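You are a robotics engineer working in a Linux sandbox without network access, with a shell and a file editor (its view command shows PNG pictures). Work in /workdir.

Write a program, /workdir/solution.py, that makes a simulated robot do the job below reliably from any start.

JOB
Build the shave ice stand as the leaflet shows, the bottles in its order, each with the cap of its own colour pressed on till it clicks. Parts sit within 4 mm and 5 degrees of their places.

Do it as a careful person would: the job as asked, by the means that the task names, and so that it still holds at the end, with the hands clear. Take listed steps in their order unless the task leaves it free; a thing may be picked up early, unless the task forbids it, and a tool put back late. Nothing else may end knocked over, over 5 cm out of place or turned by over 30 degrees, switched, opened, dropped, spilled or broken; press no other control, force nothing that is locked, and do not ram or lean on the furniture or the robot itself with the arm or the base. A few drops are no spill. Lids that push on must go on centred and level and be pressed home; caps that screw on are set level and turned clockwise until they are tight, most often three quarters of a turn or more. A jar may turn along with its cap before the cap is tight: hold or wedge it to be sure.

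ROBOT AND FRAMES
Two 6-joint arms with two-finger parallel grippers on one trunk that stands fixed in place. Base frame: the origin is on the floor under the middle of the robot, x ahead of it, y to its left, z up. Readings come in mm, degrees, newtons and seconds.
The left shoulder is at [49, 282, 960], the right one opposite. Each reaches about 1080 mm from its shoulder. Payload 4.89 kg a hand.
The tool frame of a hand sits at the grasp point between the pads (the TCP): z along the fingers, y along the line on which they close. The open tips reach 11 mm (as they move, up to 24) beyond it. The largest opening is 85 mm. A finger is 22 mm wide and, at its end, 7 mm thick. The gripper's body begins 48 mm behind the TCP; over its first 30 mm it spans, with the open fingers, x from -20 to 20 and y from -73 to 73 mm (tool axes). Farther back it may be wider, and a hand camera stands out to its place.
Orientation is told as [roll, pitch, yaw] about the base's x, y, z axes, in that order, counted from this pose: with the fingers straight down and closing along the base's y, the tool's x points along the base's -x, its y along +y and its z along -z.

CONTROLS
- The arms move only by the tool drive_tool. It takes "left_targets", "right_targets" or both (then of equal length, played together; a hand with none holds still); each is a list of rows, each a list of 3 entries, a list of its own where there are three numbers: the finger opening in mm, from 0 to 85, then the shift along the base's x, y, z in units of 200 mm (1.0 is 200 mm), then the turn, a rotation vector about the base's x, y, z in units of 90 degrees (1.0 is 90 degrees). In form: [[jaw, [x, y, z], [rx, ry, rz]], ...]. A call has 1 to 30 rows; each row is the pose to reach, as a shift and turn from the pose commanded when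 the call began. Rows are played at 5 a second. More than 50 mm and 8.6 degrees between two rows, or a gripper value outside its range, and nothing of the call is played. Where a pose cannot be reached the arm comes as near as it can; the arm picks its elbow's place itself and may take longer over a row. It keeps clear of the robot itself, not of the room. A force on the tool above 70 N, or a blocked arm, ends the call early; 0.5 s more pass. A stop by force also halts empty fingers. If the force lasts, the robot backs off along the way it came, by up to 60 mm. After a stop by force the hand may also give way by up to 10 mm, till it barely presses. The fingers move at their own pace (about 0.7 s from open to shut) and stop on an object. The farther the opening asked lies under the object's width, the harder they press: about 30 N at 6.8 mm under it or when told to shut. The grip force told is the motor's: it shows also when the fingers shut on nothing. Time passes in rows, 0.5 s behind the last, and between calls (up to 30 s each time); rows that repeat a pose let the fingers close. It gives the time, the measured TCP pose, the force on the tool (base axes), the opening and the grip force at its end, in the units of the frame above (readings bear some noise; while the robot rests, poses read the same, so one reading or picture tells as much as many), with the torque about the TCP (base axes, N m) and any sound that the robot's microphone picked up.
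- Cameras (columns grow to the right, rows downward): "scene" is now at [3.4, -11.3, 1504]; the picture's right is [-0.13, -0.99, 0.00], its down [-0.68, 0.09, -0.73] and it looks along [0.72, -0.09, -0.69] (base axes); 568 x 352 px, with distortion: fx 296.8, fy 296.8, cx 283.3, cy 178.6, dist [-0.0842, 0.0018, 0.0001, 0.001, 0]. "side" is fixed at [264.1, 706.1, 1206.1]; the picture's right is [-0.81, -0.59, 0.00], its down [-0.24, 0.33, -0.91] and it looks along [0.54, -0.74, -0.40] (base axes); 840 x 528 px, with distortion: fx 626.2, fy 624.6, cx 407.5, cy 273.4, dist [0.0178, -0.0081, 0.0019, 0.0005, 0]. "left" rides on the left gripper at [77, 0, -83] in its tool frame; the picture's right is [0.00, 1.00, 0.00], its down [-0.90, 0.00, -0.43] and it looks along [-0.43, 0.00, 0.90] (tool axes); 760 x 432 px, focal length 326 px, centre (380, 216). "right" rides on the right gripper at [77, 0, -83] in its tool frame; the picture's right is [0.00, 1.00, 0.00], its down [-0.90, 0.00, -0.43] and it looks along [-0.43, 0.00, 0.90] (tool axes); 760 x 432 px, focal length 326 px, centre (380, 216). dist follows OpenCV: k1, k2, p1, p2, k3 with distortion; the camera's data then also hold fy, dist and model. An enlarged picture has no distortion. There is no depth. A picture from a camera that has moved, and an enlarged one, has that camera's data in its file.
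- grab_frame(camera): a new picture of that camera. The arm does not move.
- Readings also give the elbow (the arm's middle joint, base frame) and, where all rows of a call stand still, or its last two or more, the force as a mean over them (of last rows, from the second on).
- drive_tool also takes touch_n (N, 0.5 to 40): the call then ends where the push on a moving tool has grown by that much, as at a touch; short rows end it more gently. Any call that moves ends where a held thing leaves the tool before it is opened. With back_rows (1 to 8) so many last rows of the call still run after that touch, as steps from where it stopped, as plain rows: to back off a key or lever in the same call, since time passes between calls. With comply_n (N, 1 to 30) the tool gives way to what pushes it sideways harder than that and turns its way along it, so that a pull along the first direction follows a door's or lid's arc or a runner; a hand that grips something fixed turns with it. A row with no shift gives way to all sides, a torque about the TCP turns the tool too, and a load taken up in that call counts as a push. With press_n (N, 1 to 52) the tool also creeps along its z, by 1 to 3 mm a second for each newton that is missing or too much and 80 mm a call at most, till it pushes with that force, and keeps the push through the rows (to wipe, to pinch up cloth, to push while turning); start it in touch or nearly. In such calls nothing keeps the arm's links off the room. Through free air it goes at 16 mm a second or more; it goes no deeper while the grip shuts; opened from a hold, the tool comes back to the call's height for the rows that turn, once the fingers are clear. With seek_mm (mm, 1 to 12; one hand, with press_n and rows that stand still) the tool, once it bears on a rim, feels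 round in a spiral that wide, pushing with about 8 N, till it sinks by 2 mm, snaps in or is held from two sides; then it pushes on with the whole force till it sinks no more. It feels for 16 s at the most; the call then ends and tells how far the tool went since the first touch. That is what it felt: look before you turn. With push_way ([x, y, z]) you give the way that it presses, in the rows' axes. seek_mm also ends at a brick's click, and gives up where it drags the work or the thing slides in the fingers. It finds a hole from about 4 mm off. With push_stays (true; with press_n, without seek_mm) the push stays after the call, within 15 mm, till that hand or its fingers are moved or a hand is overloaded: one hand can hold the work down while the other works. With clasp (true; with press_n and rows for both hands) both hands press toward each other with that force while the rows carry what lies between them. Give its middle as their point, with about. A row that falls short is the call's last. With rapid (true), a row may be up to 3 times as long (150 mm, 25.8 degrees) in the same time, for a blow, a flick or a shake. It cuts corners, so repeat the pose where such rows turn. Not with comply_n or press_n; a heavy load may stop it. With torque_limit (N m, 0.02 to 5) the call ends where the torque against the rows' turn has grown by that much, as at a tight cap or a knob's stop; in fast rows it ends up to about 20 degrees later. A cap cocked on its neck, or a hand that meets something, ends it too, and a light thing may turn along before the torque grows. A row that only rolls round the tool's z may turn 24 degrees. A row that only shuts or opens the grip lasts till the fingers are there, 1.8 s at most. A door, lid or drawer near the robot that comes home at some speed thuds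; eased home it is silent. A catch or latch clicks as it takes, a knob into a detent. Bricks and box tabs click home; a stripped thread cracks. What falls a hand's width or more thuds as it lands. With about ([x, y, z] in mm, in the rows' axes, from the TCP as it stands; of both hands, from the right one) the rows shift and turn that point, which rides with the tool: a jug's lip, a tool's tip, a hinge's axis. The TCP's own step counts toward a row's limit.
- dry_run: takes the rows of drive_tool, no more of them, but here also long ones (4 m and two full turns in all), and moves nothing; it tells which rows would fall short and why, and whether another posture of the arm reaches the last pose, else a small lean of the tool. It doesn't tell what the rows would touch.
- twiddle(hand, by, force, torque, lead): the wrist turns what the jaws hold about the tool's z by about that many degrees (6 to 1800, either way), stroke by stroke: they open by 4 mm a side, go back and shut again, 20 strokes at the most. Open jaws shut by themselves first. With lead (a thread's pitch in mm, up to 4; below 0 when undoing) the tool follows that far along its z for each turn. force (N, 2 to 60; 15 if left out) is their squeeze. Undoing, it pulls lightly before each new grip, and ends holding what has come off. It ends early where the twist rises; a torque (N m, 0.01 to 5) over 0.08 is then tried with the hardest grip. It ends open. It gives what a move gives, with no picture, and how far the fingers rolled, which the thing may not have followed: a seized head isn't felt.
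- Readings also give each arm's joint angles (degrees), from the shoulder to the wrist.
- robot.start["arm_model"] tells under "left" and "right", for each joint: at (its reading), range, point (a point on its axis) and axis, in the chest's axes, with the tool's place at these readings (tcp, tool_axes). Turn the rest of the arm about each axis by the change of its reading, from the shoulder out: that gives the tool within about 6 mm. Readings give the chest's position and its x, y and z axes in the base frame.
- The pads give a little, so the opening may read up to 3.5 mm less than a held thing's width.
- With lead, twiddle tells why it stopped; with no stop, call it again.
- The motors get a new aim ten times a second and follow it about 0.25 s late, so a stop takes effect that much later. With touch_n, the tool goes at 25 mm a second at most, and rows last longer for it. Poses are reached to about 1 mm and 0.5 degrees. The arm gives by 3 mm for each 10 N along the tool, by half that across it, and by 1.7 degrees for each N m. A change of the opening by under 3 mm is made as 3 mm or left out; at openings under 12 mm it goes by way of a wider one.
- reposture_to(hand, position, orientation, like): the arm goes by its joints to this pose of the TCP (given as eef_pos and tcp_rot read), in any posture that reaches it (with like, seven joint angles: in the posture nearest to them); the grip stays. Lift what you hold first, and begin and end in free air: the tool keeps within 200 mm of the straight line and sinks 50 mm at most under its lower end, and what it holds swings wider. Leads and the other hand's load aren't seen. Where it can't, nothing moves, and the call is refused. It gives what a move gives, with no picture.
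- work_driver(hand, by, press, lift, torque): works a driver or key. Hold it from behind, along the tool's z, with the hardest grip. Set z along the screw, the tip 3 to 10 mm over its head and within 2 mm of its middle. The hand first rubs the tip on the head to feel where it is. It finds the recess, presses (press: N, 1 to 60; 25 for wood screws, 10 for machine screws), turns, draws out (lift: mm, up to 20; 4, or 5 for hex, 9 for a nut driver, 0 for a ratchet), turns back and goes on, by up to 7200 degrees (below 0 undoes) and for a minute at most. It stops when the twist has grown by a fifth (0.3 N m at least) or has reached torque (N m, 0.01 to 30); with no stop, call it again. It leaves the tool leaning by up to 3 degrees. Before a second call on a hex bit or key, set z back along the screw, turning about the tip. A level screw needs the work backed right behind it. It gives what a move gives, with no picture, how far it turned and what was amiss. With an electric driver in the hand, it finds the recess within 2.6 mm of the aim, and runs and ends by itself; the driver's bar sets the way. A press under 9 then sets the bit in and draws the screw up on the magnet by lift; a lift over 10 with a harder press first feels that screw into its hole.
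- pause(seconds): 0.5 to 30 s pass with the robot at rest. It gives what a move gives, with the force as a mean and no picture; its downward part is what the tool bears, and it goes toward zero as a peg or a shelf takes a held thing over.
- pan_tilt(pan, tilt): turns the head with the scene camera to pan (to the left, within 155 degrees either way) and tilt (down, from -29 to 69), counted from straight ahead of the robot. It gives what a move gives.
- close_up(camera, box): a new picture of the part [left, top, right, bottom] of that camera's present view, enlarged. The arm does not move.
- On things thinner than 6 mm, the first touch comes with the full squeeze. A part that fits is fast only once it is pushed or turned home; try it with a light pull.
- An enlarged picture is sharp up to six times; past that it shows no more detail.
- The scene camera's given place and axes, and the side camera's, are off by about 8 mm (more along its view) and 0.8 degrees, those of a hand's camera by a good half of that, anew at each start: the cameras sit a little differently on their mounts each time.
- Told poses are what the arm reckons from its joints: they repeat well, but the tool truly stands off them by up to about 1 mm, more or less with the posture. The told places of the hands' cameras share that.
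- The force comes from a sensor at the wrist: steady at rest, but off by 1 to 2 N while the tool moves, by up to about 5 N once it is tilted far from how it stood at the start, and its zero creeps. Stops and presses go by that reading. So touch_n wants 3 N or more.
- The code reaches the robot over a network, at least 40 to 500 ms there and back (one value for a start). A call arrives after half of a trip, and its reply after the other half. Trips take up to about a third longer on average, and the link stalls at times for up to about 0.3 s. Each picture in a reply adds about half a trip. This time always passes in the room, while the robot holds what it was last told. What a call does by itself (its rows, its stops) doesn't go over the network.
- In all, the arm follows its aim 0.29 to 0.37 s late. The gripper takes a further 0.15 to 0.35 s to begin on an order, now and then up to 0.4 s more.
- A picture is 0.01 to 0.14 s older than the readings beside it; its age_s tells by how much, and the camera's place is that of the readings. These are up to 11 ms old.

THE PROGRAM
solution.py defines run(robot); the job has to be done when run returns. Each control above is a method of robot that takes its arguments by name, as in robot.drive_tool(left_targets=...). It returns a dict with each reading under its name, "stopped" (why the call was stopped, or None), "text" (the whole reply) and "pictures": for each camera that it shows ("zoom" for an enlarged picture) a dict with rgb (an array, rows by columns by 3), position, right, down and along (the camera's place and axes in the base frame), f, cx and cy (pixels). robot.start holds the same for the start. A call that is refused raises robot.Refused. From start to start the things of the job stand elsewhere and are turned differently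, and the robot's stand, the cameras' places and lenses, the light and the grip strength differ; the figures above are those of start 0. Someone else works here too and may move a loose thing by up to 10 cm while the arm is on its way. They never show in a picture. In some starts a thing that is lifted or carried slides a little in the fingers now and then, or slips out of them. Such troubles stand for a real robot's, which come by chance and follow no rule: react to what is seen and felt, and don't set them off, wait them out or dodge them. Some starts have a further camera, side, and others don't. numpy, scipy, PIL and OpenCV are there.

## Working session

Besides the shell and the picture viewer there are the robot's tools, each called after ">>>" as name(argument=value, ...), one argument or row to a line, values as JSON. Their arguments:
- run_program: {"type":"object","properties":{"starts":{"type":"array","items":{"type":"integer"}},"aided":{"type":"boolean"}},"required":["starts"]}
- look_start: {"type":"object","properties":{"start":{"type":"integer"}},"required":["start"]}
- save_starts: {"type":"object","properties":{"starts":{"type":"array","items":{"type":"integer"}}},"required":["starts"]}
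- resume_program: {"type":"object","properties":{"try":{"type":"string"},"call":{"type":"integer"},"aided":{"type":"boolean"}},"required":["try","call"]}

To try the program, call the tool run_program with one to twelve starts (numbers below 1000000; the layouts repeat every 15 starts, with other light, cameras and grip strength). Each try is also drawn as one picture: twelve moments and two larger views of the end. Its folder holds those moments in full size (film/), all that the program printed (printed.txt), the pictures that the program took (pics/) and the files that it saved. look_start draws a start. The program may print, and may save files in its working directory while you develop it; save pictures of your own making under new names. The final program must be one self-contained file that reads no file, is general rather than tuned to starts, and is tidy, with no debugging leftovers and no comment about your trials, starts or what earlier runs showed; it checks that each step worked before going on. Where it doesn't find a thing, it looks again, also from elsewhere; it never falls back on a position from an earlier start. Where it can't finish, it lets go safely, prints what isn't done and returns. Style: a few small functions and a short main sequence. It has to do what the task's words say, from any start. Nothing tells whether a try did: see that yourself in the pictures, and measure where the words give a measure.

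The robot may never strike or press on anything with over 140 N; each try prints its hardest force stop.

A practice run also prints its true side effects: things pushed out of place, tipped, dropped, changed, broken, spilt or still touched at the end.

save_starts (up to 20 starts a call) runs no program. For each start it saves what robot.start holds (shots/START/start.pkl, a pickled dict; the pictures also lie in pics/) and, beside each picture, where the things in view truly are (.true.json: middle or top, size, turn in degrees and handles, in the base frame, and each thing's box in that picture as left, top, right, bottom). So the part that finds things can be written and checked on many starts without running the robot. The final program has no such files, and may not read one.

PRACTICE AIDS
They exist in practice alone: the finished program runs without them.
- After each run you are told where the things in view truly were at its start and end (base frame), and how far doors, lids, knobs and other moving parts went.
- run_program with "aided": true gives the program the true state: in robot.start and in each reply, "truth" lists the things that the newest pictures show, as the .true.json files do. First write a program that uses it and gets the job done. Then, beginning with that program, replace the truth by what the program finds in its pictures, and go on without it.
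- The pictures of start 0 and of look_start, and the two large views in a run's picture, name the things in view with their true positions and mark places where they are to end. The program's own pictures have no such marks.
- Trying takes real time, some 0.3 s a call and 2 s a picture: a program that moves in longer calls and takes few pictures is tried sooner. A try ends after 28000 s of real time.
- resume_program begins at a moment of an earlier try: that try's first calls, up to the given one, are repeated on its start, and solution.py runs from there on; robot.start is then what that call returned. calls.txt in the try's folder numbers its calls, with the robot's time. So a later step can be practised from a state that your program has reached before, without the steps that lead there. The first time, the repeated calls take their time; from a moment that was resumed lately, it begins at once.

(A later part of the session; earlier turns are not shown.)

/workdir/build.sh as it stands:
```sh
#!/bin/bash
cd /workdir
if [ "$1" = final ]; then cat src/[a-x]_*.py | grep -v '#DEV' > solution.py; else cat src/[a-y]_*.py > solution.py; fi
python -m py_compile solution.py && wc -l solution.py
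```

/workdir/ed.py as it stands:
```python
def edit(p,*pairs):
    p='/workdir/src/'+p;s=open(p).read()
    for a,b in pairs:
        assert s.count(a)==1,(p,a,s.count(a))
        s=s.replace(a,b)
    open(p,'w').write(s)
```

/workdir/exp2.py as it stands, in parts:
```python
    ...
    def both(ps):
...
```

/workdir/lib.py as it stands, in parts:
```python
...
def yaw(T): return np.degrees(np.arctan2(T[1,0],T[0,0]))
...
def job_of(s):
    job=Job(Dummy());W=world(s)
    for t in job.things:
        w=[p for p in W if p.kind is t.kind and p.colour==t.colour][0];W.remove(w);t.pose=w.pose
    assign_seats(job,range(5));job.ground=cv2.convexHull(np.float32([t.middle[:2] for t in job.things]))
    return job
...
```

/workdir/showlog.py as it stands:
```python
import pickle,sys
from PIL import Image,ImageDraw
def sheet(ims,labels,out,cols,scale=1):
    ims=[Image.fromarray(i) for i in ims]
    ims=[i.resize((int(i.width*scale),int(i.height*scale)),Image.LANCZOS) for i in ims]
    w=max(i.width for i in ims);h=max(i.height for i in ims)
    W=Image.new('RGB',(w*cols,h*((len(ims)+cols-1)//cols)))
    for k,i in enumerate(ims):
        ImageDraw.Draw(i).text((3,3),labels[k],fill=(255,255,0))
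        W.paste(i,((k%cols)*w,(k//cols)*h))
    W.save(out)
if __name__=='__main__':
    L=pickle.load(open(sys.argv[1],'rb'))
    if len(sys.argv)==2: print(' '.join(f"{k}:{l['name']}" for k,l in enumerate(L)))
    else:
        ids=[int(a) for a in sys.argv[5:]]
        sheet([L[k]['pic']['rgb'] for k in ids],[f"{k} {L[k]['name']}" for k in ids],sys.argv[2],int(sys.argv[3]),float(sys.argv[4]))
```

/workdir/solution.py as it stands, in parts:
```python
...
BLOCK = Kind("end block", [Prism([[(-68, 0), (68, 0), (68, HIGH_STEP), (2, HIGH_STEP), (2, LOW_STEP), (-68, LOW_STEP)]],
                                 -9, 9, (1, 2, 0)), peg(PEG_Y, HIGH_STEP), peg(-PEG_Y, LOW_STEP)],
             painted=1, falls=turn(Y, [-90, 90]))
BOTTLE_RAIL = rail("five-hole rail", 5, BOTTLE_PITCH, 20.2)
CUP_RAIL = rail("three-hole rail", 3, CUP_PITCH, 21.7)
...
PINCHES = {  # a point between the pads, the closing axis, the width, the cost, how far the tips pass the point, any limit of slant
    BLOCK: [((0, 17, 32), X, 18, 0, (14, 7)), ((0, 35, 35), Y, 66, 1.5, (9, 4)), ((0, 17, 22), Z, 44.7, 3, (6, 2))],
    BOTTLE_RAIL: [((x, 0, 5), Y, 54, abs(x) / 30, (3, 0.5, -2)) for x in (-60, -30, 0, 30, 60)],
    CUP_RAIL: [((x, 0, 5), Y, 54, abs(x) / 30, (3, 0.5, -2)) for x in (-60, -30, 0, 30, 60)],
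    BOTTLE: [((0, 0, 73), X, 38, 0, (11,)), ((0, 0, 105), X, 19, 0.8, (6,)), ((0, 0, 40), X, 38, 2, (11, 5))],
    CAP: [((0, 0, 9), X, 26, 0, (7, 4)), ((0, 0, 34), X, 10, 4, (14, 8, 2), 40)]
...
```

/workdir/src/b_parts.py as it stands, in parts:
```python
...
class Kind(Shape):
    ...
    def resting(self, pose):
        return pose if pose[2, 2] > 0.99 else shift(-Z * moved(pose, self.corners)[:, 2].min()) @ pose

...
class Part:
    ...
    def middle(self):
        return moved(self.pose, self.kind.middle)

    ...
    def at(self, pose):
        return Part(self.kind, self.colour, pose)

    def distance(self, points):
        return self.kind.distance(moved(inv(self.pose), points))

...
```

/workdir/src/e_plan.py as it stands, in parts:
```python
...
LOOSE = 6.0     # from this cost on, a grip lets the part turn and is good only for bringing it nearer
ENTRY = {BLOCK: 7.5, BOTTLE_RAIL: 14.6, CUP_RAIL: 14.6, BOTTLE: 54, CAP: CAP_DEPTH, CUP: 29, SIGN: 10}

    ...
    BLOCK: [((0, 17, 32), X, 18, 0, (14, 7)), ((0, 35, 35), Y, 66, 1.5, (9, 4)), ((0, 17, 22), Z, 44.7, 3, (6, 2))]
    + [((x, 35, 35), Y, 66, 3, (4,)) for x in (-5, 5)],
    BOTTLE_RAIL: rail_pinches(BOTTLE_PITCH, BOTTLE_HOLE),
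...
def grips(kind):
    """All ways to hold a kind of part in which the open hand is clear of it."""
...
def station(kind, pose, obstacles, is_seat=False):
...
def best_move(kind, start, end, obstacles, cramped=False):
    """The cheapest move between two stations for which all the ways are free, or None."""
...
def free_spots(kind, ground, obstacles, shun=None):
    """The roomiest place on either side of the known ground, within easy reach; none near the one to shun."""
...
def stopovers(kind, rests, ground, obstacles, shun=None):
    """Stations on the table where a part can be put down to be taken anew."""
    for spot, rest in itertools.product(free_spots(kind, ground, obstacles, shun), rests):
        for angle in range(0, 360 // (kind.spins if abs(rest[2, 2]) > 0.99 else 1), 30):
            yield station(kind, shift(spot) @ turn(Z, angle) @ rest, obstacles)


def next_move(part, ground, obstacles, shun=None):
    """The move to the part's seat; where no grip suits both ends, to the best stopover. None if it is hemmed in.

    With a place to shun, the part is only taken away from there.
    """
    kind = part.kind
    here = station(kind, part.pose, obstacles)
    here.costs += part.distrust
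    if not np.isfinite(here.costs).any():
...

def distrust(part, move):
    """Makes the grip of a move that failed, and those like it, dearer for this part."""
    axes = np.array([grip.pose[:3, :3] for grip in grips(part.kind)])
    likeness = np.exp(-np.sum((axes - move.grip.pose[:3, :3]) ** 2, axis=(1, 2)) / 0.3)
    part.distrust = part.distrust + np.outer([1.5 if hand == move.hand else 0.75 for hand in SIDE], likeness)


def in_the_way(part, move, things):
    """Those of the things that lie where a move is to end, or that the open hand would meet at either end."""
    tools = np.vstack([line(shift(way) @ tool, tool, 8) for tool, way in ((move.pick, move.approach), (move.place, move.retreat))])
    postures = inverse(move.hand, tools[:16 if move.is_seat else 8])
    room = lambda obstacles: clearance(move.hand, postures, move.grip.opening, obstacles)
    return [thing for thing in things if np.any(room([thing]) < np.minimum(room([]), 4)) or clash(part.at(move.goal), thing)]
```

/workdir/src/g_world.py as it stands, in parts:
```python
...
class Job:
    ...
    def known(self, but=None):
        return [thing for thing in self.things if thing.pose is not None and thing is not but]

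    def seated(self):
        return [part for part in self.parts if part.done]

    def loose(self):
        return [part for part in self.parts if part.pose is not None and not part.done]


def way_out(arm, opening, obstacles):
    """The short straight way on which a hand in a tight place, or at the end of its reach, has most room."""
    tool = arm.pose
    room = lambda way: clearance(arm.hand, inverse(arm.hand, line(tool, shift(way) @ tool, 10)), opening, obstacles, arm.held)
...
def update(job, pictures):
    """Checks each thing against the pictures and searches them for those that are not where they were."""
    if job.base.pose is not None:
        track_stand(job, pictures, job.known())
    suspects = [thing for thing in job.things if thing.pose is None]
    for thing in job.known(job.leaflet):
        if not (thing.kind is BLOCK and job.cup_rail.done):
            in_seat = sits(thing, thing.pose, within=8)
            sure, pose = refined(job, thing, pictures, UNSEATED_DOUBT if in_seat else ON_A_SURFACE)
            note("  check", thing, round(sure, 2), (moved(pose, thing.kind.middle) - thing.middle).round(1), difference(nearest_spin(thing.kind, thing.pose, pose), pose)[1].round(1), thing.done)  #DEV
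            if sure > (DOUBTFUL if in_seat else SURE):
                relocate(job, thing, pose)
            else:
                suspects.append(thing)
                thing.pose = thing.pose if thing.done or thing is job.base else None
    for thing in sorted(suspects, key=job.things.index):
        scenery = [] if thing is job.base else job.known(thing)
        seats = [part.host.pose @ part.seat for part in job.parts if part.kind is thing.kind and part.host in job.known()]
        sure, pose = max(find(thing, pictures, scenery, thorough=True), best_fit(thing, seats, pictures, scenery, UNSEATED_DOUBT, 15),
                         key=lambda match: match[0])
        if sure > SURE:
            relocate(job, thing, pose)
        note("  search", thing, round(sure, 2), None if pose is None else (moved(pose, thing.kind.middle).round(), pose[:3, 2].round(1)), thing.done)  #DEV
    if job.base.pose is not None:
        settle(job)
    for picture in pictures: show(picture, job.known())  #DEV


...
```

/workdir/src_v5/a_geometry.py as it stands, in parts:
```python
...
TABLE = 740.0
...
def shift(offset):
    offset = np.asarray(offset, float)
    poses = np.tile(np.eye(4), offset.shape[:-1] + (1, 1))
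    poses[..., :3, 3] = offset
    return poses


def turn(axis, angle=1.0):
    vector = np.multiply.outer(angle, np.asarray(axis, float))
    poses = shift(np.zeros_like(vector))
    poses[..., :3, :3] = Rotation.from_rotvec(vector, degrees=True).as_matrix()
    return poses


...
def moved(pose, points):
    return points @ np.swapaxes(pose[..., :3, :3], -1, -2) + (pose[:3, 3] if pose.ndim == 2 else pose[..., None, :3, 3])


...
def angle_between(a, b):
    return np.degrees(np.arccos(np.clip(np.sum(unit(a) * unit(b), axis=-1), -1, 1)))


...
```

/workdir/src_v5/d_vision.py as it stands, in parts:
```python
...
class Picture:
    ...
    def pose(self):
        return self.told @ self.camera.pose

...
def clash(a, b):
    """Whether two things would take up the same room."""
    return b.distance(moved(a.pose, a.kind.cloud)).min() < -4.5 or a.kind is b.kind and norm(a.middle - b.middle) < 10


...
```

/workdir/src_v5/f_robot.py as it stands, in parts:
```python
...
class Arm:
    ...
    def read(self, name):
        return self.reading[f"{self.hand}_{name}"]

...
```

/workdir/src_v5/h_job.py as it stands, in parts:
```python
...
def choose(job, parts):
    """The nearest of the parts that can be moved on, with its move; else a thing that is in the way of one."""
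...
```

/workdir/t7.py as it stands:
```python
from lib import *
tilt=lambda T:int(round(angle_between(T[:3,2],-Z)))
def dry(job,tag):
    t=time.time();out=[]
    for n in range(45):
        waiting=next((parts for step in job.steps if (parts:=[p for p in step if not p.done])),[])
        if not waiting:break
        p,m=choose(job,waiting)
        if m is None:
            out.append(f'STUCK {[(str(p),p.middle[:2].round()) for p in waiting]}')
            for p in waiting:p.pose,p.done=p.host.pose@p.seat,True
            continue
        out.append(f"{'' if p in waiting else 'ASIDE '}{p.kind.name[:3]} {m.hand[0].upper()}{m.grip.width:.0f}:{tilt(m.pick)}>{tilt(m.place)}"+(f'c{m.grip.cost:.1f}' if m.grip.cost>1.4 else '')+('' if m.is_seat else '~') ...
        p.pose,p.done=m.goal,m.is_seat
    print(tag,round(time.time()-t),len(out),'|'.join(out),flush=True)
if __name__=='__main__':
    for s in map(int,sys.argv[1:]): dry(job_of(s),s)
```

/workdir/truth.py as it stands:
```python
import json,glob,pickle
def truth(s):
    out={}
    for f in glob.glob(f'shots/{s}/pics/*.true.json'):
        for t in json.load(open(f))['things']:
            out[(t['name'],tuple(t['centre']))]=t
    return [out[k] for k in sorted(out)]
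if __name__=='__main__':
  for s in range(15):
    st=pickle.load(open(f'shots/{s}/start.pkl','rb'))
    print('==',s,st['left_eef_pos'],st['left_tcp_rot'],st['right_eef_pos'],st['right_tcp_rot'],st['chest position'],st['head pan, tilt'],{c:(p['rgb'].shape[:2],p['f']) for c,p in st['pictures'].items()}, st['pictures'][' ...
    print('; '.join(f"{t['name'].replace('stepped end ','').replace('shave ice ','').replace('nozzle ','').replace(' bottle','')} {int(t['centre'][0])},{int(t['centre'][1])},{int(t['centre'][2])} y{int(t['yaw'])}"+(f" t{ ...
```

```bash
cd /workdir && export OMP_NUM_THREADS=1 OPENBLAS_NUM_THREADS=1; cat > t23.py <<'E'
# planner coverage for fallen parts: t23.py step seeds...
from lib import *
tilt=lambda T:int(round(angle_between(T[:3,2],-Z)))
def case(step,seed):
    R=np.random.default_rng(seed*7+step);s=seed%15;job=job_of(s)
    for st in job.steps[:step]:
        for p in st:p.pose,p.done=p.host.pose@p.seat,True
    st=job.steps[step];order=R.permutation(len(st));k=R.integers(len(st))
    for i in order[:k]: st[i].pose,st[i].done=st[i].host.pose@st[i].seat,True
    p=st[order[k]];a=p.middle;b=(p.host.pose@p.seat)[:3,3];kind=p.kind
    for _ in range(500):
        xy=(a+(b-a)*R.random()**2+R.normal(size=3)*30)*(1,1,0)
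        rests=(list(kind.falls) or list(kind.rests));rest=rests[R.integers(len(rests))]
        ang=yaw(p.pose)+R.normal()*15 if 'rail' in kind.name else R.uniform(0,360)
        T=turn(Z,ang)@rest;T=shift(xy-moved(T,kind.middle)*(1,1,0)+Z*TABLE)@T
        if job.base.distance(np.r_[xy[:2],750][None])[0]<0: T=shift(Z*16.5)@T
        pts=moved(T,kind.cloud)
        if pts[:,0].min()>590 and all(o.distance(pts).min()>0.3 and p.at(T).distance(moved(o.pose,o.kind.cloud)).min()>0 for o in job.known(p)):break
    else:return
    p.pose=T;t=time.time();out=[];ok=False;where=p.middle.round()
    for n in range(12):
        waiting=[q for q in st if not q.done]
        if p.done:ok=True;break
        q,m=choose(job,waiting)
        if m is None:break
        if q is p or q not in waiting: out.append(f"{'' if q is p else 'ASIDE '+q.kind.name[:3]+' '}{m.hand[0].upper()}{m.grip.width:.0f}:{tilt(m.pick)}>{tilt(m.place)}"+('' if m.is_seat else '~'))
        q.pose,q.done=m.goal,m.is_seat
    print('ok  ' if ok else 'FAIL',kind.name,seed,where,round(time.time()-t),'|'.join(out),flush=True)
    return job,p
if __name__=='__main__':
    for step in map(int,sys.argv[1].split(',')):
        for seed in range(int(sys.argv[2]),int(sys.argv[3])): case(step,seed)
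E
(timeout 560 python t23.py 0 0 30 > v/o1.txt 2>&1 &  timeout 560 python t23.py 1,2,6 0 15 > v/o2.txt 2>&1; wait); cat v/o1.txt v/o2.txt
```

```text
ok   end block 0 [ 847. -191.  766.] 2 R66:50>40~|R18:0>0
ok   end block 1 [ 901. -324.  749.] 0 R66:40>50
ok   end block 2 [ 779. -384.  749.] 2 R66:50>40~|R18:20>20
ok   end block 3 [ 780. -333.  749.] 4 R66:0>0~|R66:30>60~|R18:30>30
ok   end block 4 [857. -32. 766.] 2 R66:10>10~|R66:20>70~|R18:20>20
ok   end block 5 [ 694. -214.  749.] 0 R66:50>40
ok   end block 6 [ 863. -152.  766.] 0 R66:40>50
ok   end block 7 [ 841. -354.  749.] 1 R66:40>50
ok   end block 8 [ 866. -311.  749.] 4 R45:10>10~|R66:40>50
ok   end block 9 [ 905. -498.  749.] 1 R66:0>0~|R66:40>50
ok   end block 10 [ 864. -253.  749.] 2 R66:40>50~|R18:20>20
ok   end block 11 [ 762. -365.  749.] 1 R66:30>60~|R18:0>0
ok   end block 12 [ 817. -364.  749.] 2 R66:0>0~|R66:40>50
ok   end block 13 [830. -42. 766.] 0 R66:40>50
ok   end block 14 [ 777. -272.  749.] 2 R66:30>60~|R18:0>0
ok   end block 15 [ 766. -377.  749.] 2 R66:40>50~|R18:20>20
ok   end block 16 [1018. -387.  749.] 3 ASIDE sig R12:40>40~|R66:10>10~|R66:30>60
ok   end block 17 [ 843. -320.  749.] 1 R66:50>40
ok   end block 18 [ 806. -377.  749.] 2 R66:30>60~|R18:30>30
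ok   end block 19 [896.   9. 766.] 2 R66:20>20~|R66:40>50
ok   end block 20 [ 790. -390.  749.] 9 R66:0>0~|ASIDE cup R58:0>0~|R66:40>50~|R18:10>10
ok   end block 21 [ 835. -402.  749.] 0 R66:40>50
ok   end block 22 [ 867. -357.  749.] 0 R66:20>70
ok   end block 23 [ 819. -408.  749.] 5 R66:0>0~|R66:40>50~|R18:0>0
ok   end block 24 [ 819. -428.  749.] 1 R66:40>50~|R18:20>20
ok   end block 25 [ 823. -262.  749.] 0 R66:30>60
ok   end block 26 [ 824. -101.  766.] 2 R66:40>50~|R18:20>20
FAIL end block 27 [ 860. -329.  749.] 4 R66:0>0~
ok   end block 28 [ 902. -373.  749.] 2 R66:0>0~|R66:40>50~|R18:30>30
FAIL end block 29 [ 811. -232.  749.] 0 
ok   three-hole rail 0 [ 688. -247.  745.] 0 R54:0>0
ok   three-hole rail 1 [ 676. -248.  745.] 0 R54:0>0
ok   three-hole rail 2 [ 696. -257.  745.] 0 R54:20>20
ok   three-hole rail 3 [ 754. -166.  745.] 0 R54:0>0
ok   three-hole rail 4 [ 701. -299.  745.] 0 R54:0>0
ok   three-hole rail 5 [ 693. -334.  745.] 0 R54:0>0
ok   three-hole rail 6 [ 684. -242.  745.] 1 R54:0>0
ok   three-hole rail 7 [ 677. -375.  745.] 0 R54:0>0
ok   three-hole rail 8 [ 654. -311.  745.] 0 R54:0>0
ok   three-hole rail 9 [ 669. -243.  745.] 0 R54:10>10
ok   three-hole rail 10 [ 695. -307.  745.] 0 R54:0>1
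ok   three-hole rail 11 [ 695. -237.  745.] 0 R54:0>0
ok   three-hole rail 12 [ 645. -300.  745.] 0 R54:0>0
ok   three-hole rail 13 [ 692. -254.  745.] 0 R54:0>0
ok   three-hole rail 14 [ 717. -178.  745.] 0 R54:0>0
ok   five-hole rail 0 [706.  94. 745.] 0 R54:0>0
ok   five-hole rail 1 [695.  41. 745.] 0 R54:0>0
ok   five-hole rail 2 [705. 120. 745.] 0 R54:0>0
ok   five-hole rail 3 [697. 106. 745.] 0 R54:20>20
ok   five-hole rail 4 [727.  55. 745.] 0 R54:10>10
ok   five-hole rail 5 [675.  82. 745.] 0 R54:0>0
ok   five-hole rail 6 [677. 250. 745.] 0 R54:10>10
ok   five-hole rail 7 [685. 126. 745.] 0 R54:0>0
ok   five-hole rail 8 [715.  94. 745.] 0 R54:0>0
ok   five-hole rail 9 [668. 188. 745.] 0 R54:0>0
ok   five-hole rail 10 [675. 103. 745.] 1 L54:20>20
ok   five-hole rail 11 [632. 283. 745.] 0 R54:10>10
ok   five-hole rail 12 [720. 103. 745.] 0 R54:0>0
ok   five-hole rail 13 [703. 134. 745.] 0 R54:10>10
ok   five-hole rail 14 [676. 191. 745.] 0 R54:10>10
ok   sign 0 [ 966. -393.  749.] 3 R12:23>70~|R12:50>50
ok   sign 1 [ 932. -364.  749.] 3 R12:23>70~|R12:50>50
ok   sign 2 [ 985. -281.  749.] 9 R12:7>7~|R12:33>60
ok   sign 3 [ 888. -335.  749.] 3 R12:13>80~|R12:50>50
ok   sign 4 [ 930. -351.  749.] 3 R12:3>90~|R12:50>50
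ok   sign 5 [ 981. -364.  749.] 3 R12:23>70~|R12:50>50
ok   sign 6 [ 977. -415.  749.] 3 R12:3>90~|R12:50>50
ok   sign 7 [1002. -402.  749.] 12 R12:7>7~|R12:33>60~|R12:50>50
ok   sign 8 [ 908. -305.  749.] 3 R12:13>80~|R12:50>50
ok   sign 9 [ 952. -379.  749.] 1 R12:33>60
ok   sign 10 [ 987. -336.  749.] 13 R12:7>7~|R12:33>60~|R12:50>50
ok   sign 11 [ 987. -313.  749.] 3 R12:33>60~|R12:50>50
FAIL sign 12 [ 998. -325.  749.] 0 
ok   sign 13 [ 943. -406.  749.] 3 R12:23>70~|R12:50>50
ok   sign 14 [ 983. -349.  749.] 12 R12:7>7~|R12:33>60~|R12:50>50
```

```bash
cd /workdir && export OMP_NUM_THREADS=1 OPENBLAS_NUM_THREADS=1; (timeout 570 python t23.py 3,5 0 30 > v/o1.txt 2>&1 &  timeout 570 python t23.py 4 0 45 > v/o2.txt 2>&1; wait); cat v/o1.txt v/o2.txt | awk '/FAIL/||NF>0' | sed 's/  */ /g' | grep -E 'FAIL|ASIDE|~.*~'; wc -l v/o1.txt v/o2.txt
```

```text
FAIL bottle 6 [950. -28. 776.] 1 
FAIL bottle 29 [959. 73. 776.] 0 
ok cup 3 [1102. -363. 761.] 4 ASIDE sig R12:40>40~|R58:30>50
ok cup 13 [1023. -315. 769.] 35 ASIDE sig R12:40>40~|R39:60>43~|R58:17>60
ok cup 15 [ 965. -321. 769.] 23 R39:10>10~|R39:50>53~|R58:37>40
FAIL cup 21 [1109. -378. 761.] 1 
ok cup 24 [1045. -384. 769.] 23 ASIDE sig R12:40>40~|R39:50>53~|R58:57>20
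FAIL cap 19 [842. -13. 767.] 4 
FAIL cap 23 [900. 52. 769.] 3 
FAIL cap 25 [932. 77. 767.] 6 
FAIL cap 30 [850. 11. 776.] 44 
  60 v/o1.txt
  45 v/o2.txt
 105 total
```

```bash
cd /workdir && export OMP_NUM_THREADS=1 OPENBLAS_NUM_THREADS=1; cat > t24.py <<'E'
from t23 import *
def top(job,p,name):
    im=np.full((700,1300,3),255,np.uint8);px=lambda q:np.int32(np.c_[650-q[:,1],1250-q[:,0]])
    cv2.polylines(im,[px(job.ground[:,0])],True,(200,200,200))
    for t in job.known():
        for s in t.kind.solids:
            for h in s.hulls: cv2.polylines(im,[cv2.convexHull(px(moved(t.pose,h)))],True,(0,0,255) if t is p else (0,0,0))
    cv2.putText(im,name,(10,40),0,1,(0,0,0),2);return im
ims=[]
for a in sys.argv[1:]:
    job,p=case(*map(int,a.split(':')));ims.append(top(job,p,a))
    obs=job.known(p);here=station(p.kind,p.pose,obs);print(np.isfinite(here.costs).sum(1),free_spots(p.kind,job.ground,obs))
    fixed=[t for t in obs if t not in job.loose()];print(np.isfinite(station(p.kind,p.pose,fixed).costs).sum(1))
    w=next_move(p,job.ground,fixed);print(w and (w.is_seat,w.grip.width,tilt(w.pick),tilt(w.place),[str(x) for x in in_the_way(p,w,[o for o in job.loose() if o is not p])]))
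while len(ims)%2: ims.append(ims[0]*0)
cv2.imwrite('v/a.png',cv2.resize(np.vstack([np.hstack(ims[k:k+2]) for k in range(0,len(ims),2)]),None,fx=.55,fy=.55,interpolation=cv2.INTER_AREA))
E
python t24.py 0:27 0:29 6:12 5:21 3:6 3:29
```

```text
FAIL end block 27 [ 860. -329.  749.] 4 R66:0>0~
[ 0 60] [array([ 800., -400.,  740.])]
[ 0 61]
(False, 66, 0, 0, [])
FAIL end block 29 [ 811. -232.  749.] 0 
[0 0] [array([ 845., -355.,  740.]), array([ 845., -340.,  740.])]
[0 0]
None
FAIL sign 12 [ 998. -325.  749.] 0 
[0 0] [array([650.,   5., 740.]), array([ 680., -370.,  740.]), array([815., 290., 740.])]
[0 0]
None
FAIL cup 21 [1109. -378.  761.] 1 
[0 0] [array([695.,   5., 740.]), array([ 725., -370.,  740.]), array([725., 245., 740.])]
[0 0]
None
FAIL bottle 6 [950. -28. 776.] 1 
[0 0] [array([695., 110., 740.]), array([695., 215., 740.]), array([ 725., -355.,  740.])]
[0 0]
None
FAIL bottle 29 [959.  73. 776.] 0 
[0 0] [array([695.,   5., 740.]), array([710., 305., 740.]), array([ 725., -355.,  740.])]
[0 0]
None
```

View /workdir/v/a.png

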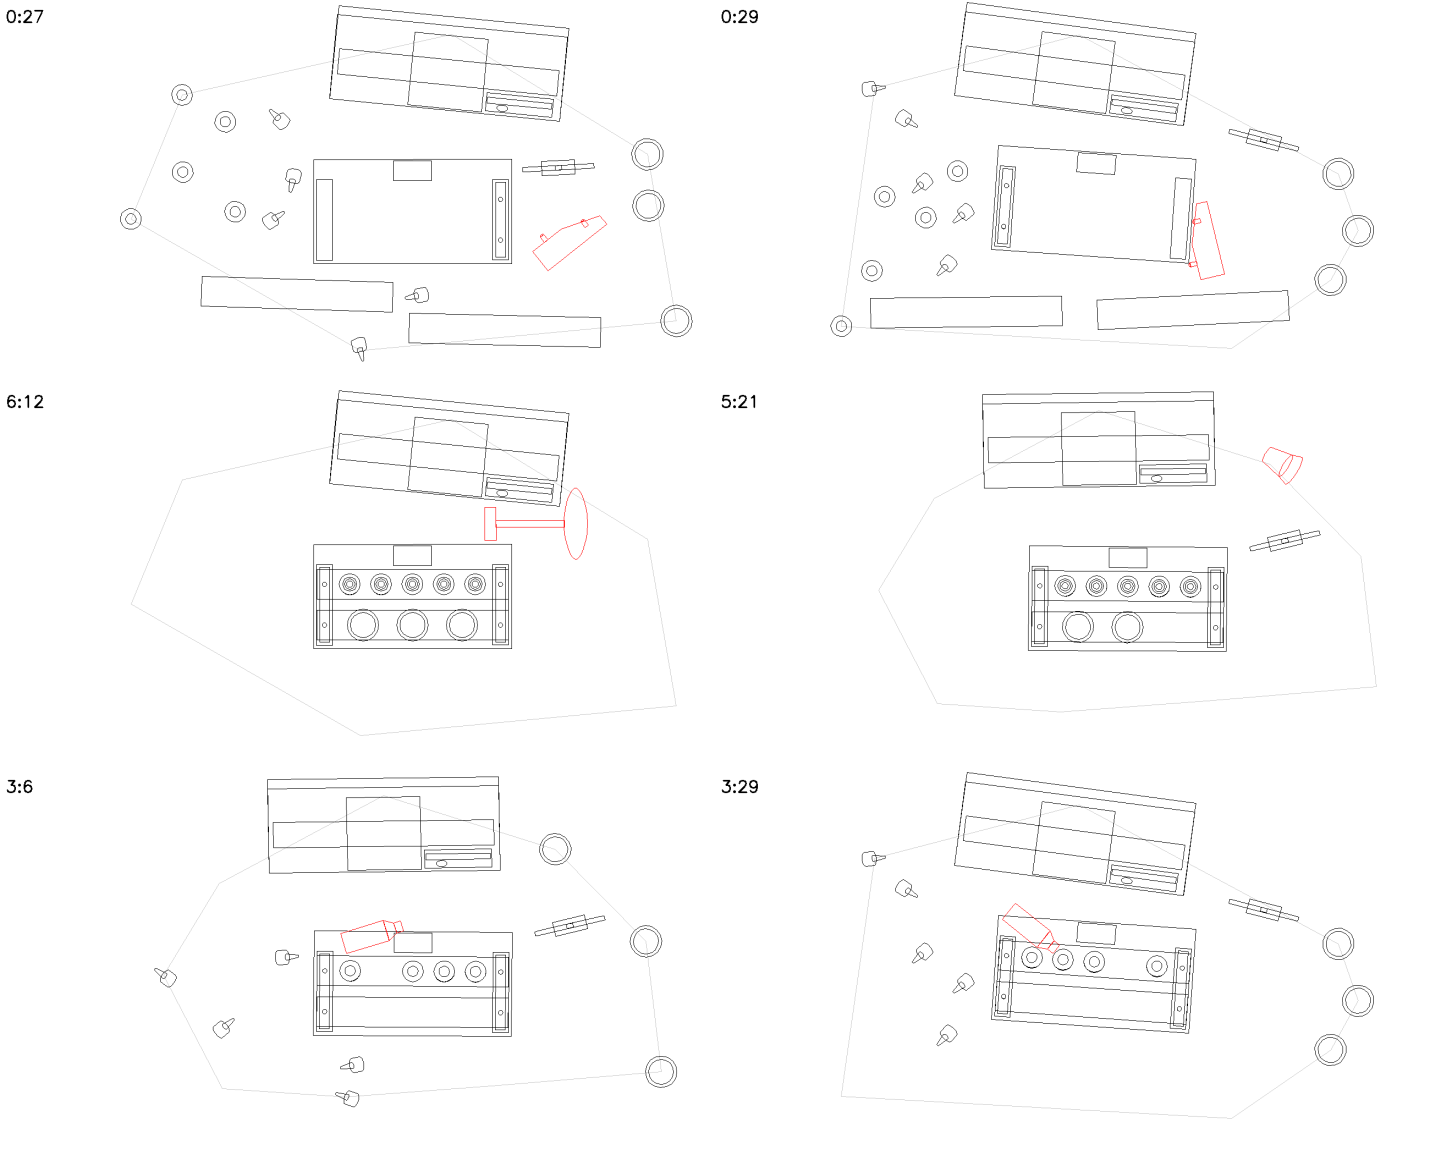

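```bash
cd /workdir && export OMP_NUM_THREADS=1 OPENBLAS_NUM_THREADS=1; python - <<'E'
s=open('/workdir/src/e_plan.py').read()
a=s.index('def next_move');b=s.index('def distrust')
new='''def leg(kind, start, end):
    """The least cost of a move between two stations; infinite if no grip suits both."""
    costs = start.costs + end.costs + [grip.cost for grip in grips(kind)]
    return costs.min() + norm(start.pose[:3, 3] - end.pose[:3, 3]) / 300


def move_by_stopover(part, here, goals, ground, obstacles, shun):
    """The best move to a stopover that leads on to one of the goals or, failing that, offers more grips than here."""
    kind, ease = part.kind, lambda stop: np.isfinite(stop.costs).mean()
    as_it_lies = shift(3 * Z) @ kind.resting(shift(-part.pose[:3, 3]) @ part.pose)
    for rests in (kind.rests[:2], kind.falls[:1], [as_it_lies]):
        onward = {stop: min([leg(kind, stop, goal) + rest for goal, rest in goals.items()] + [DEAD_END + 5 / (1 + ease(stop))])
                  for stop in stopovers(kind, rests, ground, obstacles, shun)}
        stops = [stop for stop in onward if onward[stop] < DEAD_END or not goals or ease(stop) > 1.2 * ease(here)]
        stops.sort(key=lambda stop: leg(kind, here, stop) + onward[stop])
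        for cramped, stop in itertools.product((False, True), stops[:6]):
            move = best_move(kind, here, stop, obstacles, cramped)
            if move:
                return move
        goals = goals | {stop: rest for stop, rest in onward.items() if rest < DEAD_END}
    return None


def next_move(part, ground, obstacles, shun=None):
    """The move to the part's seat; where no grip suits both ends, to a stopover. None if it is hemmed in.

    With a place to shun, the part is only taken away from there.
    """
    here = station(part.kind, part.pose, obstacles)
    here.costs += part.distrust
    if not np.isfinite(here.costs).any():
        return None
    if shun is not None:
        return move_by_stopover(part, here, {}, ground, obstacles, shun)
    seat = station(part.kind, part.host.pose @ part.seat, obstacles, is_seat=True)
    if not np.isfinite(seat.costs).any() or any(clash(part.at(seat.pose), other) for other in obstacles if not other.done):
        return None
    return best_move(part.kind, here, seat, obstacles) or move_by_stopover(part, here, {seat: 0}, ground, obstacles, None)


'''
s=s[:a]+new+s[b:]
s=s.replace('''ENTRY = {''','''DEAD_END = 30.0     # the cost of a stopover from which no way to the seat is known
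ENTRY = {''',1)
s=s.replace('''    + [((x, 35, 35), Y, 66, 3, (4,)) for x in (-5, 5)],''','''    + [((0, -14, 10), Z, 19.7, 4, (6, 2))] + [((x, 35, 35), Y, 66, 3, (4,)) for x in (-5, 5)],''')
open('/workdir/src/e_plan.py','w').write(s)
E
(timeout 570 python t23.py 0 20 70 > v/o1.txt 2>&1 &  timeout 570 python t7.py 0 1 2 3 4 5 6 7 > v/o2.txt 2>&1; wait); cat v/o1.txt v/o2.txt
```

```text
ok   end block 20 [ 790. -390.  749.] 10 R66:0>0~|ASIDE cup R58:0>0~|R66:40>50~|R18:10>10
ok   end block 21 [ 835. -402.  749.] 0 R66:40>50
ok   end block 22 [ 867. -357.  749.] 0 R66:20>70
ok   end block 23 [ 819. -408.  749.] 6 R66:0>0~|R66:50>40~|R18:0>0
ok   end block 24 [ 819. -428.  749.] 1 R66:40>50~|R18:20>20
ok   end block 25 [ 823. -262.  749.] 0 R66:30>60
ok   end block 26 [ 824. -101.  766.] 2 R66:40>50~|R18:20>20
ok   end block 27 [ 860. -329.  749.] 2 R66:0>0~|R66:40>50~|R18:20>20
ok   end block 28 [ 902. -373.  749.] 3 R66:0>0~|R66:40>50~|R18:30>30
ok   end block 29 [ 811. -232.  749.] 4 R20:20>20~|R66:40>50~|R18:0>0
ok   end block 30 [846. -26. 766.] 3 L66:0>0~|L66:40>50~|L18:10>10
ok   end block 31 [ 942. -330.  749.] 1 ASIDE sig R12:40>40~|R66:50>40
ok   end block 32 [ 804. -370.  749.] 2 R66:0>0~|L66:50>40
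ok   end block 33 [ 781. -304.  749.] 1 R66:40>50~|R18:10>10
ok   end block 34 [ 718. -545.  749.] 1 R66:50>40
ok   end block 35 [ 696. -178.  749.] 0 R66:50>40
ok   end block 36 [ 865. -327.  749.] 2 R66:20>20~|R66:40>50
ok   end block 37 [ 771. -381.  749.] 21 ASIDE cup R58:20>20~|R66:30>60
ok   end block 38 [ 849. -318.  749.] 4 R66:10>10~|R66:40>50
ok   end block 39 [ 861. -363.  749.] 0 R66:40>50
ok   end block 40 [ 771. -223.  749.] 14 R45:10>10~|R66:0>0~|R66:30>60
ok   end block 41 [ 802. -328.  749.] 1 R66:50>40~|R18:20>20
ok   end block 42 [ 847. -327.  749.] 1 R66:10>10~|R66:40>50
ok   end block 43 [ 804. -447.  749.] 1 R66:20>70~|R18:30>30
ok   end block 44 [ 614. -312.  749.] 2 R66:40>50~|R18:0>0
ok   end block 45 [ 617. -206.  749.] 1 R66:40>50~|R18:0>0
ok   end block 46 [844. -39. 766.] 0 R66:40>50
ok   end block 47 [852.  29. 766.] 1 R66:40>50
ok   end block 48 [ 793. -284.  749.] 1 R66:50>40~|R18:10>10
ok   end block 49 [ 708. -502.  749.] 1 R66:50>40
ok   end block 50 [ 771. -347.  749.] 2 R66:50>40~|R18:10>10
ok   end block 51 [ 854. -389.  749.] 1 R66:0>0~|R66:40>50
ok   end block 52 [ 828. -331.  749.] 2 R66:0>0~|R66:40>50
ok   end block 53 [ 783. -464.  749.] 5 R66:0>0~|R66:40>50~|R18:0>0
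ok   end block 54 [ 871. -597.  749.] 1 R66:40>50
FAIL end block 55 [1034. -284.  749.] 0 
ok   end block 56 [828. -40. 766.] 3 R66:0>0~|R66:40>50~|R18:20>20
ok   end block 57 [ 785. -356.  749.] 0 R66:40>50
ok   end block 58 [ 733. -346.  749.] 1 R66:40>50~|R18:0>0
ok   end block 59 [ 796. -304.  749.] 2 R66:40>50~|R18:30>30
ok   end block 60 [ 853. -124.  766.] 0 R66:40>50
FAIL end block 61 [1051. -395.  749.] 28 ASIDE sig R12:40>40~|ASIDE sig R12:40>40~|ASIDE sig R12:40>40~|ASIDE sig R12:40>40~|ASIDE sig R12:40>40~|ASIDE sig R12:40>40~|ASIDE sig R12:40>40~|ASIDE sig R12:40>40~|ASIDE sig R12:40>40~|ASIDE sig R12:40>40~|ASIDE sig R12:40>40~|ASIDE sig R12:40>40~
ok   end block 62 [ 779. -292.  749.] 5 R45:0>0~|R66:0>0~|R66:40>50
ok   end block 63 [ 778. -256.  749.] 2 R66:40>50~|R18:10>10
ok   end block 64 [ 841. -156.  766.] 3 R66:0>0~|R66:40>50~|R18:20>20
ok   end block 65 [ 699. -238.  749.] 1 R66:40>50
ok   end block 66 [ 830. -318.  749.] 2 R66:0>0~|R66:40>50
ok   end block 67 [ 846. -374.  749.] 0 R66:40>50
ok   end block 68 [ 782. -416.  749.] 2 R66:20>70~|R18:0>0
ok   end block 69 [ 894. -642.  749.] 2 R66:0>0~|R66:30>60
0 49 20 end R18:0>0|end R18:20>20|thr R54:0>0|fiv R54:0>0|bot L38:30>30|bot L38:20>20|bot L19:40>40|bot L19:30>30|bot L19:40>40|cap L26:54>60|cap L26:54>60|cap L26:44>70|cap L26:15>6~|cap R26:44>70|cap L26:44>70|cup R58:0>0|cup R58:0>0|ASIDE sig R12:40>40~|cup R58:50>50|sig R12:50>50
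1 50 20 end R18:10>10|ASIDE sig R12:40>40~|end R66:30>30c1.5|thr R54:0>0|fiv R54:0>0|bot L38:10>10|bot L38:20>20|bot R38:10>10|bot L38:20>20|bot L19:40>40|cap L26:44>70|cap L26:54>60|cap L26:54>60|cap L26:54>60|cap L41:38>38c10.3~|cap L26:54>60|cup R58:0>0|cup R58:0>0|cup R58:20>20|sig R12:50>50
2 46 19 end R66:10>10c1.5|end R18:20>20|thr R54:20>20|fiv R54:0>0|bot L38:0>0|bot L38:20>20|bot L38:10>10|bot L38:10>10|bot L38:20>20|cap L26:44>70|cap L26:44>70|cap L26:54>60|cap L26:54>60|cap L26:15>6~|cap R26:44>70|cup R58:10>10|cup R58:10>10|cup R58:20>20|sig R12:40>40
3 44 20 end R18:0>0~|end R18:30>30|end R18:10>10|thr R54:0>0|fiv R54:20>20|bot L38:20>20|bot L38:10>10|bot R38:30>30|bot L19:40>40|bot L19:30>30|cap L26:44>70|cap L26:54>60|cap L26:54>60|cap L26:44>70|cap L41:48>48c10.6~|cap L26:54>60|cup R58:0>0|cup R58:10>10|cup R58:30>30|sig R12:50>50
4 42 19 end R18:0>0|end R18:20>20|thr R54:0>0|fiv R54:10>10|bot L38:30>30|bot R38:20>20|bot L38:20>20|bot L38:20>20|bot L19:30>30|cap L26:44>70|cap L26:54>60|cap L26:6>6~|cap R26:54>60|cap L26:54>60|cap L26:54>60|cup R58:10>10|cup R58:0>0|cup R58:40>40|sig R12:50>50
5 80 20 end R18:0>0|end R18:10>10|thr R54:0>0|fiv R54:0>0|bot L38:20>20|bot R38:10>10|bot L38:20>20|bot L38:10>10|bot L19:40>40|cap L26:54>60|cap L26:10>10|cap L26:54>60|cap L26:6>6~|cap R26:44>70|cap L41:38>38c10.6~|cap L26:44>70|cup R58:0>0|cup R58:10>10|cup R58:40>40|sig R12:50>50
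6 50 20 end R18:20>20|end R18:0>0|thr R54:0>0|fiv R54:10>10|bot R38:40>40|bot R38:20>20|bot L38:10>10|bot L19:40>40|bot L38:30>30|cap L26:54>60|cap R26:44>70|cap L26:44>70|cap L26:46>70|cap L26:6>6~|cap R26:44>70|cup R58:0>0|cup R58:10>10|ASIDE sig R12:40>40~|cup R58:40>40|sig R12:50>50
7 45 19 end R18:10>10|end R18:0>0|thr R54:0>0|fiv R54:0>0|bot L38:20>20|bot R38:10>10|bot L38:10>10|bot R38:20>20|bot L19:40>40|cap L26:44>70|cap L26:44>70|cap R26:44>70|cap L26:6>6~|cap L26:54>60|cap L26:46>70|cup R58:0>0|cup R58:0>0|cup R58:40>40|sig R12:50>50
```

```bash
cd /workdir && export OMP_NUM_THREADS=1 OPENBLAS_NUM_THREADS=1; cat > e1.py <<'E'
from ed import edit
edit('h_job.py',('''            if move:
                return other, move''','''            if move and not in_the_way(part, wanted, [other.at(move.goal)]):
                return other, move'''))
edit('g_world.py',('''        if not (thing.kind is BLOCK and job.cup_rail.done):''','''        if not job.bears_others(thing):'''),
('''        return [part for part in self.parts if part.pose is not None and not part.done]
''','''        return [part for part in self.parts if part.pose is not None and not part.done]

    def bears_others(self, part):
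        """Whether a seated part is hidden and held in place by others that sit on it."""
        return part.done and any(other.host is part or part.kind is BLOCK and other is self.cup_rail for other in self.seated())
'''))
E
PYTHONPATH=. python e1.py; ./build.sh; cat >> solution.py <<'E'

CHAOS = {"end block": 0.95}
for k in (BOTTLE_RAIL, CUP_RAIL):
    PINCHES[k] = [p[:3] + (p[3] + 5 * (p[1] is Y) - 4 * (p[1] is X),) + p[4:] for p in PINCHES[k]]
plain_init = Job.__init__
def short_init(self, robot):
    plain_init(self, robot)
    self.steps = self.steps[:3]
Job.__init__ = short_init
MOST_MOVES = 30
E
(timeout 570 python t7.py 8 9 10 11 12 13 14 > v/o1.txt 2>&1 &  timeout 570 python t7.py 0 1 6 > v/o2.txt 2>&1; wait); cat v/o1.txt v/o2.txt
```

```text
1856 solution.py
8 50 19 end R66:0>0c1.5|end R18:10>10|thr R54:0>0|fiv R54:0>0|bot L38:30>30|bot L38:20>20|bot L38:10>10|bot L38:30>30|bot L19:30>30|cap L26:54>60|cap L26:54>60|cap L26:44>70|cap L26:4>4~|cap L26:54>60|cap L26:44>70|cup R58:0>0|cup R58:10>10|cup R58:30>30|sig R12:50>50
9 84 22 end R18:20>20|end R18:0>0|thr R54:10>10|fiv R54:0>0|bot L38:10>10|bot L38:10>10|bot L38:20>20|bot L19:30>30|bot L38:10>10|cap R26:54>60|cap L26:6>6~|cap R26:44>70|cap L26:54>60|cap L26:44>70|cap L26:36>36~|cap R26:44>70|cup R58:0>0|cup R58:20>20|ASIDE sig R12:40>40~|cup R58:50>50~|cup R58:10>10|sig R12:40>40
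10 84 21 end R18:20>20|ASIDE sig R12:40>40~|end R66:40>40c1.5|thr R54:0>1|fiv R54:10>10|bot L38:10>10|bot L38:20>20|bot L38:10>10|bot L38:20>20|bot L38:10>10|cap L26:54>60|cap L26:44>70|cap L26:44>70|cap L26:6>6~|cap L26:54>60|cap L36:40>40c9.3~|cap L26:44>70|cup R58:20>20|cup R58:10>10|cup R58:0>0|sig R12:50>50
11 21 19 end R18:20>20~|end R18:0>0|end R18:20>20|thr R54:0>0|fiv R54:10>10|bot R38:20>20|bot L38:20>20|bot L38:20>20|bot L19:40>40|bot L38:40>40|cap R26:54>60|cap R26:44>70|cap L26:54>60|cap L26:54>60|cap L26:46>70|cup R58:0>0|cup R58:0>0|cup R58:50>50|sig R12:50>50
12 71 20 end R18:0>0|end R18:10>10|thr R54:0>0|fiv R54:0>0|bot L38:40>40|bot L38:30>30|bot L38:10>10|bot L38:20>20|bot L19:30>30|cap R26:44>70|cap R26:44>70|cap L26:6>6~|cap R26:44>70|cap L26:46>70|cap L36:30>30c9.0~|cap R26:44>70|cup R58:0>0|cup R58:0>0|cup R58:10>10|sig R12:50>50
13 9 18 end R18:0>0|end R18:20>20|thr R54:0>0|fiv R54:10>10|bot R38:20>20|bot L38:30>30|bot L38:20>20|bot L19:50>50|bot L38:40>40|cap L26:54>60|cap R26:44>70|cap L26:44>70|cap L26:54>60|cap L26:46>70|cup R58:0>0|cup R58:10>10|cup R58:40>40|sig R12:50>50
14 40 19 end R18:0>0|end R18:30>30|thr R54:0>0|fiv R54:10>10|bot L38:20>20|bot L38:30>30|bot L38:20>20|bot L38:10>10|bot L19:30>30|cap L26:54>60|cap L26:54>60|cap L26:44>70|cap L26:46>70|cap L36:40>40c9.3~|cap R26:44>70|cup R58:0>0|cup R58:10>10|cup R58:10>10|sig R12:50>50
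0 51 19 end R18:0>0|end R18:20>20|thr R54:0>0|fiv R54:0>0|bot L38:30>30|bot L38:20>20|bot L19:40>40|bot L19:30>30|bot L19:40>40|cap L26:54>60|cap L26:54>60|cap L26:44>70|cap L26:15>6~|cap R26:44>70|cap L26:44>70|cup R58:0>0|cup R58:0>0|STUCK [('pink cup', array([1123., -377.]))]|sig R12:50>50
1 52 20 end R18:10>10|ASIDE sig R12:40>40~|end R66:30>30c1.5|thr R54:0>0|fiv R54:0>0|bot L38:10>10|bot L38:20>20|bot R38:10>10|bot L38:20>20|bot L19:40>40|cap L26:44>70|cap L26:54>60|cap L26:54>60|cap L26:54>60|cap L41:38>38c10.3~|cap L26:54>60|cup R58:0>0|cup R58:0>0|cup R58:20>20|sig R12:50>50
6 49 20 end R18:20>20|end R18:0>0|thr R54:0>0|fiv R54:10>10|bot R38:40>40|bot R38:20>20|bot L38:10>10|bot L19:40>40|bot L38:30>30|cap L26:54>60|cap R26:44>70|cap L26:44>70|cap L26:46>70|cap L26:6>6~|cap R26:44>70|cup R58:0>0|cup R58:10>10|ASIDE sig R12:40>40~|cup R58:40>40|sig R12:50>50
```

```bash
cd /workdir && export OMP_NUM_THREADS=1 OPENBLAS_NUM_THREADS=1; cat > e1.py <<'E'
from ed import edit
edit('h_job.py',('''            if move and not in_the_way(part, wanted, [other.at(move.goal)]):''','''            if move and norm(other.at(move.goal).middle - part.middle) > norm(other.middle - part.middle) + 20:'''))
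E
PYTHONPATH=. python e1.py; tail -11 solution.py > v/tail.txt; ./build.sh; cat v/tail.txt >> solution.py; tail -14 solution.py
(timeout 570 python t7.py 9 10 > v/o1.txt 2>&1 &  timeout 570 python t7.py 0 1 6 > v/o2.txt 2>&1; wait); cat v/o1.txt v/o2.txt | grep -o -E '^[0-9]+ |ASIDE[^|]*|STUCK[^|]*'
```

```text
1856 solution.py
        arm.jaw = jaw
        raise Setback("chaos")
    return plain_lower(arm, tool, entry)
    return plain_lower(arm, tool, entry)

CHAOS = {"end block": 0.95}
for k in (BOTTLE_RAIL, CUP_RAIL):
    PINCHES[k] = [p[:3] + (p[3] + 5 * (p[1] is Y) - 4 * (p[1] is X),) + p[4:] for p in PINCHES[k]]
plain_init = Job.__init__
def short_init(self, robot):
    plain_init(self, robot)
    self.steps = self.steps[:3]
Job.__init__ = short_init
MOST_MOVES = 30
9 
ASIDE sig R12:40>40~
10 
ASIDE sig R12:40>40~
0 
ASIDE sig R12:40>40~
1 
ASIDE sig R12:40>40~
6 
ASIDE sig R12:40>40~
```

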